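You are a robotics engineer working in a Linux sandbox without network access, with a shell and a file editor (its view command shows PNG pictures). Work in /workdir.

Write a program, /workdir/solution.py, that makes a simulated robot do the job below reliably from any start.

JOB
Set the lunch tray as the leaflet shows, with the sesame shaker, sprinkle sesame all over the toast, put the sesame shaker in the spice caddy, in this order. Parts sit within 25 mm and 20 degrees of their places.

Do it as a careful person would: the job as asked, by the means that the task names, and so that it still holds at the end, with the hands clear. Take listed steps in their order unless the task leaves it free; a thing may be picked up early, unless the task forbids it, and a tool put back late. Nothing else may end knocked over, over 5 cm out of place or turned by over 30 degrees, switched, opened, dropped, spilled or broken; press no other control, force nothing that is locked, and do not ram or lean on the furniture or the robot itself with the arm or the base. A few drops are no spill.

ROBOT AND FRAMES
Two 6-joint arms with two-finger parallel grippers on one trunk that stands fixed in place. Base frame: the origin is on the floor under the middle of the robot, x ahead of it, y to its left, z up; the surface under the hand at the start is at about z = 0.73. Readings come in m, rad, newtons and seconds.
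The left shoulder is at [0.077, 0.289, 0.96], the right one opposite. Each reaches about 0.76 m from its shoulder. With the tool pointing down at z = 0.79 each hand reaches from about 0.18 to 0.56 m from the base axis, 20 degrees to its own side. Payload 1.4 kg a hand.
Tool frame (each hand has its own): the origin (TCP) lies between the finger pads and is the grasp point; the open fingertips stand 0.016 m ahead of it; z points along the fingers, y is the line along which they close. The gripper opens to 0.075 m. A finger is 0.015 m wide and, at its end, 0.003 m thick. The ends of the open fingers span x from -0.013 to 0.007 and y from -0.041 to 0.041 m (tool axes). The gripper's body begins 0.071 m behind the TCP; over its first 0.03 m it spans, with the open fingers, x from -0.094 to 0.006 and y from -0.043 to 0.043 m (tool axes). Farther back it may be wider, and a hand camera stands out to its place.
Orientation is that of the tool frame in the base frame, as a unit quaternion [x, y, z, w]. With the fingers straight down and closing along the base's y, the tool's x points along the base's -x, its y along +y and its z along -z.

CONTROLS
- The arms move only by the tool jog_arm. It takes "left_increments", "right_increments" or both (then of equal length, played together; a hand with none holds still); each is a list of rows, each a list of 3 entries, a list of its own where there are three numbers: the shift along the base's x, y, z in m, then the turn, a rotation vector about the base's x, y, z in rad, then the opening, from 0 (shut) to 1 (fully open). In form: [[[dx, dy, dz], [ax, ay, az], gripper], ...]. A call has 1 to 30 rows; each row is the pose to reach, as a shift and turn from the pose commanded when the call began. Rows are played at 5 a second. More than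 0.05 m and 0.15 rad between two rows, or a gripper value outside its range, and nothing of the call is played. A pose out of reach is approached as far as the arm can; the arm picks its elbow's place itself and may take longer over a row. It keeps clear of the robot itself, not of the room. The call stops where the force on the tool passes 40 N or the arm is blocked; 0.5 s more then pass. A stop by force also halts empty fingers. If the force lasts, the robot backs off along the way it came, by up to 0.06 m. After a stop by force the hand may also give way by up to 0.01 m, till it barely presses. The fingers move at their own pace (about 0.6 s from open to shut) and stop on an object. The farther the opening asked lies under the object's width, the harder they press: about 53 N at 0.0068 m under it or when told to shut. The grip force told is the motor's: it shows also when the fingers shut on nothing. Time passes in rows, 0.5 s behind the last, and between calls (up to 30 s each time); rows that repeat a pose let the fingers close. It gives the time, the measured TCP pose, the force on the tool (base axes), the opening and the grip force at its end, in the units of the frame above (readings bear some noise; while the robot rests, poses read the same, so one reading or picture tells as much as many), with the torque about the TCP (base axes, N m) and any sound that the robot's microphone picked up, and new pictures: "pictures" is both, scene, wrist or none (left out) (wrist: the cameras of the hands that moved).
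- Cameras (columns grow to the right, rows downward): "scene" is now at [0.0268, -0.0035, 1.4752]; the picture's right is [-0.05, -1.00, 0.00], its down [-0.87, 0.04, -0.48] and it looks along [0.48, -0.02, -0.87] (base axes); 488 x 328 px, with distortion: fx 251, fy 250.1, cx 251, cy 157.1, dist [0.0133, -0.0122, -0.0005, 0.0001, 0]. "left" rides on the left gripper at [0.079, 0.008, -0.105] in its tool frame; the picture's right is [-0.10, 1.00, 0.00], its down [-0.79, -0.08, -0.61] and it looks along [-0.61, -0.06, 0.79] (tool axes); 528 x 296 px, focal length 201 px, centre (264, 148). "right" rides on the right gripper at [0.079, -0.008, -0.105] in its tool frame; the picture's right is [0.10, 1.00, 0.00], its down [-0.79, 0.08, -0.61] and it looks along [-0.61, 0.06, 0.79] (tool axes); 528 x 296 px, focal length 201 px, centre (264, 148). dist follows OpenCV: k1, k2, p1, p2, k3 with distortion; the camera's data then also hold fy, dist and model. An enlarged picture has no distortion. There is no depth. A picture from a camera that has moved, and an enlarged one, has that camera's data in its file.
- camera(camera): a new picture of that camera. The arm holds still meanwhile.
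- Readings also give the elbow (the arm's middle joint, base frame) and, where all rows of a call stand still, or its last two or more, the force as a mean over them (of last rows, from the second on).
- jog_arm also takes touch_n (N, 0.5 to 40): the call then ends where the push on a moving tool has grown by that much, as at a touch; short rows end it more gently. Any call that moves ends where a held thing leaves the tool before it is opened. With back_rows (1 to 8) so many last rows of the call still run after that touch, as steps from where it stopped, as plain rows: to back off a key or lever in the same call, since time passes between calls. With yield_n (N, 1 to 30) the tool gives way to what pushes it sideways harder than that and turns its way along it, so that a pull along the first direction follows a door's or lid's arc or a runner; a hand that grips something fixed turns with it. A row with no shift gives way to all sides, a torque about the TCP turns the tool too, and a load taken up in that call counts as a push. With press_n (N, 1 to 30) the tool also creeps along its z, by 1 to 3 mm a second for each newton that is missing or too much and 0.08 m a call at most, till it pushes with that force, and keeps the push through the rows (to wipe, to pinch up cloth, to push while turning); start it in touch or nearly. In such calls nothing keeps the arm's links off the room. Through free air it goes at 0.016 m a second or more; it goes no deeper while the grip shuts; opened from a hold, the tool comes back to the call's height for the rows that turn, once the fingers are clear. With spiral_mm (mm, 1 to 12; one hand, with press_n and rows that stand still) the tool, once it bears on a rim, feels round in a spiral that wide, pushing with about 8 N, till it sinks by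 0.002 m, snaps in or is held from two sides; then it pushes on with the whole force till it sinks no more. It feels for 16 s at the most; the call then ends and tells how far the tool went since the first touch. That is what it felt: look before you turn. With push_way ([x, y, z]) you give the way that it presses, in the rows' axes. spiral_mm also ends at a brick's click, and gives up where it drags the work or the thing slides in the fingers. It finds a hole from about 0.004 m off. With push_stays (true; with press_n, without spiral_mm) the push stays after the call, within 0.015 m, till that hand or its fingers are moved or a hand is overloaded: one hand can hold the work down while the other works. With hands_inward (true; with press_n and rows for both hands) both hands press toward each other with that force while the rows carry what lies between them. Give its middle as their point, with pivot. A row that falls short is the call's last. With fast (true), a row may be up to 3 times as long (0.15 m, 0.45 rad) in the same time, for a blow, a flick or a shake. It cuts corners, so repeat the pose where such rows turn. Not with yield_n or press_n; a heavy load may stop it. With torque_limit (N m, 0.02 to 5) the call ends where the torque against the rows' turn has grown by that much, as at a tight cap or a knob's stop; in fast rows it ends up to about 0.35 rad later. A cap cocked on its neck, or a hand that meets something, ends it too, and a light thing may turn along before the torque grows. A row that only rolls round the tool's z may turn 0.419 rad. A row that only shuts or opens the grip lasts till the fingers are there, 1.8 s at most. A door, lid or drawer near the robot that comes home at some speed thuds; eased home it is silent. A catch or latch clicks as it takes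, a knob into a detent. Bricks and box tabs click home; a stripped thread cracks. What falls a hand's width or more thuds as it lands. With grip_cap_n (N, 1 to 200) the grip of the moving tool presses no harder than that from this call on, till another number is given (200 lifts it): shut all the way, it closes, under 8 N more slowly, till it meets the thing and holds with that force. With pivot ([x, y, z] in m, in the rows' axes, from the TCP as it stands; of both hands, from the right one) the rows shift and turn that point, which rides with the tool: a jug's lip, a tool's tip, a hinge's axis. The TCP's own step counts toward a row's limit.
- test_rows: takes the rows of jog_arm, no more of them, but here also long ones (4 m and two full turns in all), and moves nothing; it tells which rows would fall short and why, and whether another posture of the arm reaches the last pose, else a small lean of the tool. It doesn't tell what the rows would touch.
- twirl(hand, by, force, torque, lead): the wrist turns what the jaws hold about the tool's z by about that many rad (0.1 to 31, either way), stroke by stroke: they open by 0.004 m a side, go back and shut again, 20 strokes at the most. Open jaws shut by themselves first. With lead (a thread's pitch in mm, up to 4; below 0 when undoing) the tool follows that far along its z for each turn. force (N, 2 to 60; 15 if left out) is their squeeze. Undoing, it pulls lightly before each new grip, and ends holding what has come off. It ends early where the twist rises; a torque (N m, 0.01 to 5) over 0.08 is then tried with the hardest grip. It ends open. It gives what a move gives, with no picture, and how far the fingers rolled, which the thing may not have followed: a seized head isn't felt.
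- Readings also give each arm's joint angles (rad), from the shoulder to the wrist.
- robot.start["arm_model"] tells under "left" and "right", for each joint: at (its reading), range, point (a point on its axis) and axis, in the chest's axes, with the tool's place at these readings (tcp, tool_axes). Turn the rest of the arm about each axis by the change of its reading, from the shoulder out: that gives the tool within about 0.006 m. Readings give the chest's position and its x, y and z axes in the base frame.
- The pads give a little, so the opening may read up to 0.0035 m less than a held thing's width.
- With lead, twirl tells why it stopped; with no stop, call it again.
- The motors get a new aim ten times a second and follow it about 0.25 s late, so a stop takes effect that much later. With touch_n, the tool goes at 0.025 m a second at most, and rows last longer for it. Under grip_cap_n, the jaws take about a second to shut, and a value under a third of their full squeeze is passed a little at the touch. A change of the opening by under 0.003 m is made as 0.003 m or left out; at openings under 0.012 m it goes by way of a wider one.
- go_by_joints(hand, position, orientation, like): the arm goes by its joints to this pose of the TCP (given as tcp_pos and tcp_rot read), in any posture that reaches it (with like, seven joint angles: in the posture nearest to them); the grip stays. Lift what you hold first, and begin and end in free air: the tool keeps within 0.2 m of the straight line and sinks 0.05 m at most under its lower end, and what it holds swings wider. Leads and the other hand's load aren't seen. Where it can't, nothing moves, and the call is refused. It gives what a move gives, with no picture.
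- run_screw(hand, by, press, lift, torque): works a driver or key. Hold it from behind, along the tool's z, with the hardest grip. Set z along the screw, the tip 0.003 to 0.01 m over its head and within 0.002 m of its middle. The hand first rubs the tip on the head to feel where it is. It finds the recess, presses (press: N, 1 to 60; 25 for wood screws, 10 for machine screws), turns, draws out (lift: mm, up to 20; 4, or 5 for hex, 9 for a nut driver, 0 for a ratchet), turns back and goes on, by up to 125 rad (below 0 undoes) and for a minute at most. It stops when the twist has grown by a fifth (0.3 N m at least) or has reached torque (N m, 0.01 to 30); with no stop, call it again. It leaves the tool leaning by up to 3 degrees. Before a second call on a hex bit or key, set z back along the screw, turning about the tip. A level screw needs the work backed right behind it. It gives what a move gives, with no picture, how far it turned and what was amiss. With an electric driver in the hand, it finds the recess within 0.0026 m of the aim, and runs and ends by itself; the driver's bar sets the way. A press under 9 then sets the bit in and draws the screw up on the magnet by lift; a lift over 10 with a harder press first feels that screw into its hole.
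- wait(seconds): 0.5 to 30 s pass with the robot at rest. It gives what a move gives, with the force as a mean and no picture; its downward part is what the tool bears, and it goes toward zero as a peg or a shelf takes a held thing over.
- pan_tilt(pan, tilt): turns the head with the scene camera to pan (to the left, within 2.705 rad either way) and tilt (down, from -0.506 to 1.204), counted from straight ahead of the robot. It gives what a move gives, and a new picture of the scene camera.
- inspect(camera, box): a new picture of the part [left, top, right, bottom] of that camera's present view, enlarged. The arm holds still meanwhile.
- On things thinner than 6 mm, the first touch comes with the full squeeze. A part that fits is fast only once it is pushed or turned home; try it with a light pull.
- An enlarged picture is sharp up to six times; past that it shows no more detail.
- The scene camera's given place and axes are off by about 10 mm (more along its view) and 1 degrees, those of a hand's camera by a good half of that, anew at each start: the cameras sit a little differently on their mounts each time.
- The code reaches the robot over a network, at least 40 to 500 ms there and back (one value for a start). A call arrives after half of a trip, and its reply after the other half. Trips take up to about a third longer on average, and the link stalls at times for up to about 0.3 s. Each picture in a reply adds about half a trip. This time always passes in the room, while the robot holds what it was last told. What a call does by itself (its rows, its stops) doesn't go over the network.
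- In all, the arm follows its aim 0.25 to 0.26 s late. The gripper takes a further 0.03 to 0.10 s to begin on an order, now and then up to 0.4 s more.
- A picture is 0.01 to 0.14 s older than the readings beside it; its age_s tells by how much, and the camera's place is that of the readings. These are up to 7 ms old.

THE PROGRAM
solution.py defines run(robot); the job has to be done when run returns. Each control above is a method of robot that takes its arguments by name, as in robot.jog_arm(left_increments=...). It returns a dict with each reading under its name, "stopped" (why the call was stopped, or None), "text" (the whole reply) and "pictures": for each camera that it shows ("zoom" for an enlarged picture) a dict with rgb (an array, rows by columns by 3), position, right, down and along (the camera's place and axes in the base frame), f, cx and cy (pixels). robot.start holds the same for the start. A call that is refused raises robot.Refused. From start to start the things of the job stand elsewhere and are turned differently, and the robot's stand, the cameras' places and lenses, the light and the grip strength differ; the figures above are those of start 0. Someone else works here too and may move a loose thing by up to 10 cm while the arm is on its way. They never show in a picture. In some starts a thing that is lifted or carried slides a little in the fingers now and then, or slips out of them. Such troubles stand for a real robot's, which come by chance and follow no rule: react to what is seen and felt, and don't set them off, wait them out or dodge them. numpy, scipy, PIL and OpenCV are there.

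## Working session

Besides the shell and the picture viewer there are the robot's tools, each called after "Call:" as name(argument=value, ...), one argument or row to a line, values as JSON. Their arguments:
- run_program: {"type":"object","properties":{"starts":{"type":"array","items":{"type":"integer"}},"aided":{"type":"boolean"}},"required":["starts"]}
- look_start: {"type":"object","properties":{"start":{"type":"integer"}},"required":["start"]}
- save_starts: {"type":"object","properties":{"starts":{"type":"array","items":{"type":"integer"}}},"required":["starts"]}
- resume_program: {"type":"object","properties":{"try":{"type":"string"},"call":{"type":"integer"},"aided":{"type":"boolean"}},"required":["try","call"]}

Start 0 reads:
clock: 0.0
left_tcp_pos: [0.3168, 0.1114, 0.972]
left_tcp_rot: [0.004, 1.0, 0.001, 0.005]
left_force: [-0.8, 0.8, -0.3]
left_ft_torque: [-0.02, 0.03, -0.01]
left_width: 0.0749
left_grip_force: 0.1
left_joint angles: [0.564, 0.312, 0.0, 1.492, 1.33, 1.578, 0.555]
left_elbow: [0.146, 0.2459, 1.211]
right_tcp_pos: [0.232, -0.4892, 0.9712]
right_tcp_rot: [0.004, 1.0, -0.004, -0.004]
right_force: [0.6, -0.2, -0.1]
right_ft_torque: [-0.03, 0.01, 0.01]
right_width: 0.0749
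right_grip_force: 0.1
right_joint angles: [-0.714, 0.059, 0.0, 1.801, 1.283, 1.58, -0.705]
right_elbow: [0.0868, -0.3232, 1.224]
chest position: [-0.0001, 0.0002, 0.96]
chest axes: [[1.0, -0.0004, 0.0], [0.0004, 1.0, 0.0], [0.0, 0.0, 1.0]]
head pan, tilt: [-0.047, 1.065]
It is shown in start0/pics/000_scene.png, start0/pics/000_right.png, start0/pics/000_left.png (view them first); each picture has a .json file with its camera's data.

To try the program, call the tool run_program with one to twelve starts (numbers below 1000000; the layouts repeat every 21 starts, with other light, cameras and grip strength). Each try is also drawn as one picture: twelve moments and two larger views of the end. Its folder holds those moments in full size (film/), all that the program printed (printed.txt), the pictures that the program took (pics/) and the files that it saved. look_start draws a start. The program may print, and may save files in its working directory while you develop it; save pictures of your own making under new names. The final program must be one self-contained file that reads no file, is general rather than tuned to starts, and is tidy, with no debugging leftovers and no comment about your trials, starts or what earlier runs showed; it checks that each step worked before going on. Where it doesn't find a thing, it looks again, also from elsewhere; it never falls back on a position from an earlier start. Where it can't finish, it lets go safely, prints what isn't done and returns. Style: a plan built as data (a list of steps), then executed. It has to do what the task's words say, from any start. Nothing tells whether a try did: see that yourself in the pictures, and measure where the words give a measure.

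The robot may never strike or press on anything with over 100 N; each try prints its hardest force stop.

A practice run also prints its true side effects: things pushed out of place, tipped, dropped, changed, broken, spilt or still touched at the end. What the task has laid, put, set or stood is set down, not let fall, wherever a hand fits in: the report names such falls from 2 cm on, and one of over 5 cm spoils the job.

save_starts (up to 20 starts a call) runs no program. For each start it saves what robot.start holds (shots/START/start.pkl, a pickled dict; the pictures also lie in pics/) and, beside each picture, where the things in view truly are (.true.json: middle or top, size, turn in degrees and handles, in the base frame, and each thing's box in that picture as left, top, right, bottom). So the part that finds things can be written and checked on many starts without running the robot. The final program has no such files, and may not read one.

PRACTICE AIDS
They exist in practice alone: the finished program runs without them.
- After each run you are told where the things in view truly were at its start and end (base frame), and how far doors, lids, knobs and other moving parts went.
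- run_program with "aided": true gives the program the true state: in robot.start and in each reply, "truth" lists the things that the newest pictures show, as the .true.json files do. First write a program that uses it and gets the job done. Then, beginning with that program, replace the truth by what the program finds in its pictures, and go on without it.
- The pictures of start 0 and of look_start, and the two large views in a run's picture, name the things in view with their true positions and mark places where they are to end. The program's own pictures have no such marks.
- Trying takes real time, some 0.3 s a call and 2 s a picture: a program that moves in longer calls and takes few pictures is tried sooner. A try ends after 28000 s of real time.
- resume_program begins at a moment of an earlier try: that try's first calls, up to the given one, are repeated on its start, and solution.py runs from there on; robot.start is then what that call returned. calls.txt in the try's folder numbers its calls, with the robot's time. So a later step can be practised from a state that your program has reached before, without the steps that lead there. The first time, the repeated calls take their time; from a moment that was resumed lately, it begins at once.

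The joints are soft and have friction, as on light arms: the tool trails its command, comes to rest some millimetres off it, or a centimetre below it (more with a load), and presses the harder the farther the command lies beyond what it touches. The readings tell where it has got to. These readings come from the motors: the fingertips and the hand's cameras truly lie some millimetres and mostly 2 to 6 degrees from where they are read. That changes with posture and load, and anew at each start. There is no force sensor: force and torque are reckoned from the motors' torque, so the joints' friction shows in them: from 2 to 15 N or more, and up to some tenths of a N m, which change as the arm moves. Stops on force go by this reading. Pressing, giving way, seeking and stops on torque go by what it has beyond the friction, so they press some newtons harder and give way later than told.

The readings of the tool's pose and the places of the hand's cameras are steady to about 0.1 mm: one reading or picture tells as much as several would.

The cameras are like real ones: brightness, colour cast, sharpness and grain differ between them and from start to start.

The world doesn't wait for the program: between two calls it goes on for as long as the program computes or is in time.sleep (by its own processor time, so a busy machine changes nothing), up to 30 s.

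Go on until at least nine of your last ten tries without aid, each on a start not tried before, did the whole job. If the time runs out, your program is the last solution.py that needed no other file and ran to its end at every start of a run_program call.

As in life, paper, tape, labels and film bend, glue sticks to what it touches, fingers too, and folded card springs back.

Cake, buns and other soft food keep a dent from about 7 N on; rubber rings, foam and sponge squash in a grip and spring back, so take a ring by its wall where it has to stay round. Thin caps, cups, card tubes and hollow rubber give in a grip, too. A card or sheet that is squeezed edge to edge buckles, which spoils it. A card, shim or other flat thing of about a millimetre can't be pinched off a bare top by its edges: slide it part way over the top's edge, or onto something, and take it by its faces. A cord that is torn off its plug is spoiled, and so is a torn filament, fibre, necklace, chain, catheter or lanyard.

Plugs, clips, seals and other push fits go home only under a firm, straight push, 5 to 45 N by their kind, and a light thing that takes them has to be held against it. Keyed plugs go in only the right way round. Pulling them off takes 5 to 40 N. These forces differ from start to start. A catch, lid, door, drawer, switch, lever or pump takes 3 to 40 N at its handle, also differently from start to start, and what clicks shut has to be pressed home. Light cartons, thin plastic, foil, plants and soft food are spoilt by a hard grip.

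```bash
cd /workdir; ls -laR . | head -50; cat start0/pics/*.json; nproc; free -g; python3 -V; pip list 2>/dev/null
```

```text
.:
total 16
drwxr-xr-x  4 agent agent 4096 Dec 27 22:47 .
drwxr-xr-x 22 root  root  4096 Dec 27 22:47 ..
drwxr-xr-x  2 agent agent 4096 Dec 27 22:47 pics
drwxr-xr-x  3 agent agent 4096 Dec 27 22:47 start0

./pics:
total 8
drwxr-xr-x 2 agent agent 4096 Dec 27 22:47 .
drwxr-xr-x 4 agent agent 4096 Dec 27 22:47 ..

./start0:
total 12
drwxr-xr-x 3 agent agent 4096 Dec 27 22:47 .
drwxr-xr-x 4 agent agent 4096 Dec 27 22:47 ..
drwxr-xr-x 2 agent agent 4096 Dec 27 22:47 pics

./start0/pics:
total 760
drwxr-xr-x 2 agent agent   4096 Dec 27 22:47 .
drwxr-xr-x 3 agent agent   4096 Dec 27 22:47 ..
-rw-r--r-- 1 agent agent    198 Jan  1  1970 000_left.json
-rw-r--r-- 1 agent agent 257451 Jan  1  1970 000_left.png
-rw-r--r-- 1 agent agent    199 Jan  1  1970 000_right.json
-rw-r--r-- 1 agent agent 231315 Jan  1  1970 000_right.png
-rw-r--r-- 1 agent agent    279 Jan  1  1970 000_scene.json
-rw-r--r-- 1 agent agent 265476 Jan  1  1970 000_scene.png
{"position": [0.2367, 0.1192, 1.0767], "right": [0.1071, 0.9943, 0.0022], "down": [0.781, -0.0855, 0.6187], "along": [0.6153, -0.0645, -0.7856], "f": 201.1, "cx": 264.0, "cy": 148.0, "age_s": 0.031}{"position": [0.1526, -0.4951, 1.0764], "right": [-0.088, 0.9961, -0.0055], "down": [0.7928, 0.0734, 0.6051], "along": [0.6031, 0.0488, -0.7961], "f": 201.1, "cx": 264.0, "cy": 148.0, "age_s": 0.032}{"position": [0.0268, -0.0035, 1.4752], "right": [-0.0483, -0.9988, 0.0], "down": [-0.8736, 0.0423, -0.4849], "along": [0.4843, -0.0234, -0.8746], "f": 251.0, "cx": 251.0, "cy": 157.1, "fy": 250.1, "dist": [0.0133, -0.0122, -0.0005, 0.0001, 0], "model": "radial", "age_s": 0.049}2
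               total        used        free      shared  buff/cache   available
Mem:               3           0           3           0           0           3
Swap:              0           0           0
Python 3.13.15
```

View /workdir/start0/pics/000_scene.png

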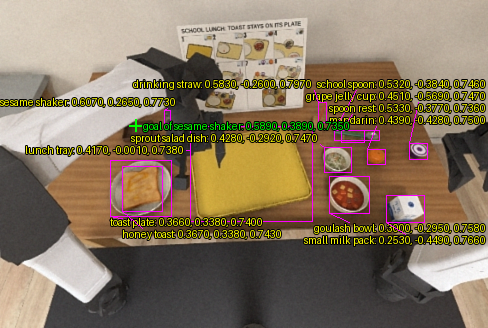

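View /workdir/start0/pics/000_left.png

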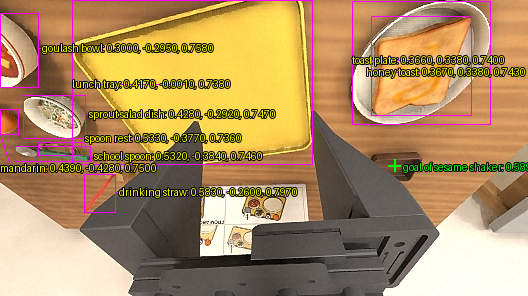

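View /workdir/start0/pics/000_right.png

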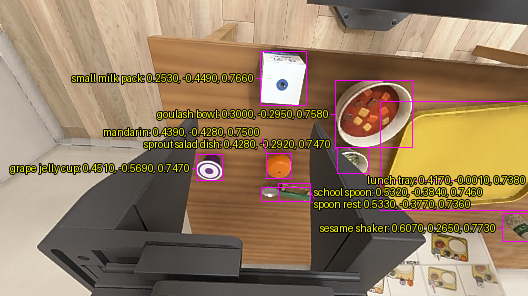

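Call:
save_starts(
  starts=[0,1,2,3,4,5,6,7,8,9,10,11,12,13,14,15,16,17,18,19],
)

```text
shots/0: start.pkl, pics/000_scene.true.json, pics/000_right.true.json, pics/000_left.true.json
shots/1: start.pkl, pics/000_scene.true.json, pics/000_right.true.json, pics/000_left.true.json
shots/2: start.pkl, pics/000_scene.true.json, pics/000_right.true.json, pics/000_left.true.json
shots/3: start.pkl, pics/000_scene.true.json, pics/000_right.true.json, pics/000_left.true.json
shots/4: start.pkl, pics/000_scene.true.json, pics/000_right.true.json, pics/000_left.true.json
shots/5: start.pkl, pics/000_scene.true.json, pics/000_right.true.json, pics/000_left.true.json
shots/6: start.pkl, pics/000_scene.true.json, pics/000_right.true.json, pics/000_left.true.json
shots/7: start.pkl, pics/000_scene.true.json, pics/000_right.true.json, pics/000_left.true.json
shots/8: start.pkl, pics/000_scene.true.json, pics/000_right.true.json, pics/000_left.true.json
shots/9: start.pkl, pics/000_scene.true.json, pics/000_right.true.json, pics/000_left.true.json
shots/10: start.pkl, pics/000_scene.true.json, pics/000_right.true.json, pics/000_left.true.json
shots/11: start.pkl, pics/000_scene.true.json, pics/000_right.true.json, pics/000_left.true.json
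shots/12: start.pkl, pics/000_scene.true.json, pics/000_right.true.json, pics/000_left.true.json
shots/13: start.pkl, pics/000_scene.true.json, pics/000_right.true.json, pics/000_left.true.json
shots/14: start.pkl, pics/000_scene.true.json, pics/000_right.true.json, pics/000_left.true.json
shots/15: start.pkl, pics/000_scene.true.json, pics/000_right.true.json, pics/000_left.true.json
shots/16: start.pkl, pics/000_scene.true.json, pics/000_right.true.json, pics/000_left.true.json
shots/17: start.pkl, pics/000_scene.true.json, pics/000_right.true.json, pics/000_left.true.json
shots/18: start.pkl, pics/000_scene.true.json, pics/000_right.true.json, pics/000_left.true.json
shots/19: start.pkl, pics/000_scene.true.json, pics/000_right.true.json, pics/000_left.true.json
```

Call:
look_start(
  start=1,
)

```text
clock: 0.0
left_tcp_pos: [0.3159, 0.1081, 0.9726]
left_tcp_rot: [0.005, 1.0, -0.006, 0.001]
left_force: [-1.0, 0.4, -0.3]
left_ft_torque: [-0.03, 0.01, -0.02]
left_width: 0.075
left_grip_force: 0.1
left_joint angles: [0.565, 0.316, 0.0, 1.487, 1.33, 1.562, 0.555]
left_elbow: [0.146, 0.245, 1.211]
right_tcp_pos: [0.2979, -0.1508, 1.0172]
right_tcp_rot: [-0.005, 1.0, 0.005, 0.001]
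right_force: [-0.2, -0.4, -0.3]
right_ft_torque: [0.01, -0.01, 0.03]
right_width: 0.075
right_grip_force: 0.0
right_joint angles: [0.485, 0.187, 0.0, 1.473, 1.478, 1.564, 0.475]
right_elbow: [0.1209, -0.268, 1.2191]
chest position: [0.0, 0.0001, 0.96]
chest axes: [[1.0, -0.0004, 0.0], [0.0004, 1.0, 0.0], [0.0, 0.0, 1.0]]
head pan, tilt: [-0.127, 1.089]
pictures: runs/002_start1/pics/000_scene.png, runs/002_start1/pics/000_right.png, runs/002_start1/pics/000_left.png
```

```bash
cd /workdir; ls shots/0 shots/0/pics; cat shots/0/pics/000_scene.true.json; python3 -c "
import pickle,numpy as np
d=pickle.load(open('shots/0/start.pkl','rb'))
for k,v in d.items():
    if k=='pictures':
        for c,p in v.items(): print(c,{a:(b.shape if a=='rgb' else b) for a,b in p.items()})
    else: print(k,':',v)
"; python3 -c "import cv2,scipy,numpy,PIL;print(cv2.__version__,scipy.__version__,numpy.__version__,PIL.__version__)"; python3 -c "import matplotlib"; python3 -c "import sklearn"; python3 -c "import torch"; which gcc g++
```

```text
shots/0:
pics
start.pkl

shots/0/pics:
000_left.json
000_left.png
000_left.true.json
000_right.json
000_right.png
000_right.true.json
000_scene.json
000_scene.png
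000_scene.true.json
{"time_s": 0.0, "things": [{"name": "lunch tray", "centre": [0.417, -0.001, 0.738], "size": [0.36, 0.28, 0.016], "yaw": -80.0, "tilt": 0, "foot_top_z": [0.73, 0.746], "box": [190, 126, 312, 221]}, {"name": "toast plate", "centre": [0.366, 0.338, 0.74], "size": [0.188, 0.188, 0.02], "yaw": -78.0, "tilt": 0, "foot_top_z": [0.73, 0.75], "box": [110, 160, 171, 216]}, {"name": "goulash bowl", "centre": [0.3, -0.295, 0.758], "size": [0.112, 0.112, 0.057], "yaw": -89.0, "tilt": 0, "foot_top_z": [0.73, 0.787], "box": [329, 176, 369, 213]}, {"name": "sprout salad dish", "centre": [0.428, -0.292, 0.747], "size": [0.088, 0.088, 0.035], "yaw": -99.0, "tilt": 0, "foot_top_z": [0.73, 0.765], "box": [324, 147, 351, 172]}, {"name": "small milk pack", "centre": [0.253, -0.449, 0.766], "size": [0.054, 0.054, 0.072], "yaw": -90.0, "tilt": 0, "foot_top_z": [0.73, 0.802], "box": [386, 195, 424, 222]}, {"name": "mandarin", "centre": [0.439, -0.428, 0.75], "size": [0.054, 0.054, 0.04], "yaw": 102.0, "tilt": 0, "foot_top_z": [0.73, 0.77], "box": [367, 149, 385, 164]}, {"name": "grape jelly cup", "centre": [0.451, -0.569, 0.747], "size": [0.052, 0.052, 0.034], "yaw": -43.0, "tilt": 0, "foot_top_z": [0.73, 0.763], "box": [409, 143, 427, 159]}, {"name": "school spoon", "centre": [0.532, -0.384, 0.746], "size": [0.151, 0.032, 0.008], "yaw": -102.0, "tilt": 0, "foot_top_z": [0.742, 0.75], "box": [334, 130, 379, 140]}, {"name": "drinking straw", "centre": [0.583, -0.26, 0.797], "size": [0.006, 0.006, 0.125], "yaw": -108.0, "tilt": 0, "foot_top_z": [0.735, 0.86], "box": [318, 102, 326, 122]}, {"name": "sesame shaker", "centre": [0.607, 0.265, 0.773], "size": [0.042, 0.042, 0.086], "yaw": 20.0, "tilt": 0, "foot_top_z": [0.73, 0.816], "box": [164, 110, 170, 123]}, {"name": "honey toast",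 "centre": [0.367, 0.338, 0.743], "corners": [[0.318, 0.273, 0.747], [0.438, 0.305, 0.75], [0.415, 0.4, 0.739], [0.296, 0.378, 0.747]], "top_z": 0.752, "box": [122, 166, 162, 211]}, {"name": "caddy", "top": [0.589, 0.389, 0.735], "size": [0.09, 0.07], "yaw": -86.0}, {"name": "spoon rest", "centre": [0.533, -0.377, 0.736], "size": [0.075, 0.032, 0.012], "yaw": -102.0, "tilt": 0, "foot_top_z": [0.73, 0.742], "box": [341, 130, 364, 142]}]}stopped : None
text : clock: 0.0
left_tcp_pos: [0.3168, 0.1114, 0.972]
left_tcp_rot: [0.004, 1.0, 0.001, 0.005]
left_force: [-0.8, 0.8, -0.3]
left_ft_torque: [-0.02, 0.03, -0.01]
left_width: 0.0749
left_grip_force: 0.1
left_joint angles: [0.564, 0.312, 0.0, 1.492, 1.33, 1.578, 0.555]
left_elbow: [0.146, 0.2459, 1.211]
right_tcp_pos: [0.232, -0.4892, 0.9712]
right_tcp_rot: [0.004, 1.0, -0.004, -0.004]
right_force: [0.6, -0.2, -0.1]
right_ft_torque: [-0.03, 0.01, 0.01]
right_width: 0.0749
right_grip_force: 0.1
right_joint angles: [-0.714, 0.059, 0.0, 1.801, 1.283, 1.58, -0.705]
right_elbow: [0.0868, -0.3232, 1.224]
chest position: [-0.0001, 0.0002, 0.96]
chest axes: [[1.0, -0.0004, 0.0], [0.0004, 1.0, 0.0], [0.0, 0.0, 1.0]]
head pan, tilt: [-0.047, 1.065]
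clock : 0.0
left_tcp_pos : [0.3168, 0.1114, 0.972]
left_tcp_rot : [0.004, 1.0, 0.001, 0.005]
left_force : [-0.8, 0.8, -0.3]
left_ft_torque : [-0.02, 0.03, -0.01]
left_width : 0.0749
left_grip_force : 0.1
left_joint angles : [0.564, 0.312, 0.0, 1.492, 1.33, 1.578, 0.555]
left_elbow : [0.146, 0.2459, 1.211]
right_tcp_pos : [0.232, -0.4892, 0.9712]
right_tcp_rot : [0.004, 1.0, -0.004, -0.004]
right_force : [0.6, -0.2, -0.1]
right_ft_torque : [-0.03, 0.01, 0.01]
right_width : 0.0749
right_grip_force : 0.1
right_joint angles : [-0.714, 0.059, 0.0, 1.801, 1.283, 1.58, -0.705]
right_elbow : [0.0868, -0.3232, 1.224]
chest position : [-0.0001, 0.0002, 0.96]
chest axes : [[1.0, -0.0004, 0.0], [0.0004, 1.0, 0.0], [0.0, 0.0, 1.0]]
head pan, tilt : [-0.047, 1.065]
scene {'position': array([ 0.0268, -0.0035,  1.4752]), 'right': array([-0.0483, -0.9988,  0.    ]), 'down': array([-0.8736,  0.0423, -0.4849]), 'along': array([ 0.4843, -0.0234, -0.8746]), 'f': 251.0, 'cx': 251.0, 'cy': 157.1, 'fy': 250.1, 'dist': array([ 0.0133, -0.0122, -0.0005,  0.0001,  0.    ]), 'model': 'radial', 'age_s': 0.049, 'rgb': (328, 488, 3)}
right {'position': array([ 0.1526, -0.4951,  1.0764]), 'right': array([-0.088 ,  0.9961, -0.0055]), 'down': array([0.7928, 0.0734, 0.6051]), 'along': array([ 0.6031,  0.0488, -0.7961]), 'f': 201.1, 'cx': 264.0, 'cy': 148.0, 'age_s': 0.032, 'rgb': (296, 528, 3)}
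left {'position': array([0.2367, 0.1192, 1.0767]), 'right': array([0.1071, 0.9943, 0.0022]), 'down': array([ 0.781 , -0.0855,  0.6187]), 'along': array([ 0.6153, -0.0645, -0.7856]), 'f': 201.1, 'cx': 264.0, 'cy': 148.0, 'age_s': 0.031, 'rgb': (296, 528, 3)}
arm_model : {'left': {'at': [0.56339, 0.31241, 0.0, 1.49243, 1.32924, 1.57708, 0.55554], 'range': [[-2.58309, 3.01942], [-1.53589, 2.05949], [0.0, 0.0], [0.03491, 3.05433], [-1.53589, 1.53589], [0.03491, 3.10669], [-2.05949, 2.05949]], 'point': [[0.06, 0.3, -0.0409], [0.0769, 0.2893, 0.0], [0.0769, 0.2893, 0.0], [0.1455, 0.246, 0.2512], [0.3588, 0.1113, 0.2527], [0.3926, 0.0899, 0.179], [0.3596, 0.111, 0.1434]], 'axis': [[0.0, 0.0, -1.0], [0.5341, 0.8455, 0.0], [0.0, 0.0, 0.0], [0.5341, 0.8455, 0.0], [0.5341, 0.8455, 0.0], [0.8454, -0.534, 0.0075], [-0.0097, -0.0013, 1.0]], 'slides': [False, False, False, False, False, False, False], 'tcp': [0.3169, 0.1115, 0.012], 'tool_axes': [[-0.9999, 0.0079, -0.0097], [0.0078, 1.0, 0.0014], [0.0097, 0.0013, -1.0]]}, 'right': {'at': [-0.71401, 0.05969, 0.0, 1.80083, 1.28229, 1.58022, -0.70599], 'range': [[-2.58309, 3.01942], [-1.53589, 2.05949], [0.0, 0.0], [0.03491, 3.05433], [-1.53589, 1.53589], [0.03491, 3.10669], [-2.05949, 2.05949]], 'point': [[0.06, -0.3, -0.0409], [0.0751, -0.3131, 0.0], [0.0751, -0.3131, 0.0], [0.087, -0.3234, 0.2635], [0.2774, -0.4884, 0.251], [0.3072, -0.5142, 0.177], [0.2771, -0.4886, 0.1417]], 'axis': [[0.0, 0.0, 1.0], [0.6549, 0.7557, 0.0], [0.0, 0.0, 0.0], [0.6549, 0.7557, 0.0], [0.6549, 0.7557, 0.0], [-0.7557, 0.6549, 0.0013], [-0.0072, -0.0063, -1.0]], 'slides': [False, False, False, False, False, False, False], 'tcp': [0.2321, -0.489, 0.011], 'tool_axes': [[-0.9999, 0.0081, 0.0071], [0.0081, 0.9999, -0.0063], [-0.0072, -0.0063, -1.0]]}}
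4.12.0 1.16.1 2.3.5 12.3.0Traceback (most recent call last):
  File "<string>", line 1, in <module>
    import matplotlib
ModuleNotFoundError: No module named 'matplotlib'
Traceback (most recent call last):
  File "<string>", line 1, in <module>
    import sklearn
ModuleNotFoundError: No module named 'sklearn'
Traceback (most recent call last):
  File "<string>", line 1, in <module>
    import torch
ModuleNotFoundError: No module named 'torch'
which: no gcc in (/usr/local/sbin:/usr/local/bin:/usr/sbin:/usr/bin:/sbin:/bin)
which: no g++ in (/usr/local/sbin:/usr/local/bin:/usr/sbin:/usr/bin:/sbin:/bin)
```

```bash
cd /workdir; python3 -c "
import pickle,numpy as np,cv2
ims=[pickle.load(open(f'shots/{i}/start.pkl','rb'))['pictures']['scene']['rgb'] for i in range(20)]
for k in range(2):
    s=ims[k*9:k*9+9]
    m=np.vstack([np.hstack(s[r*3:r*3+3]) for r in range(3)])
    cv2.imwrite(f'/tmp/m{k}.png',m[:,:,::-1])
"
```

```text
(no output)
```

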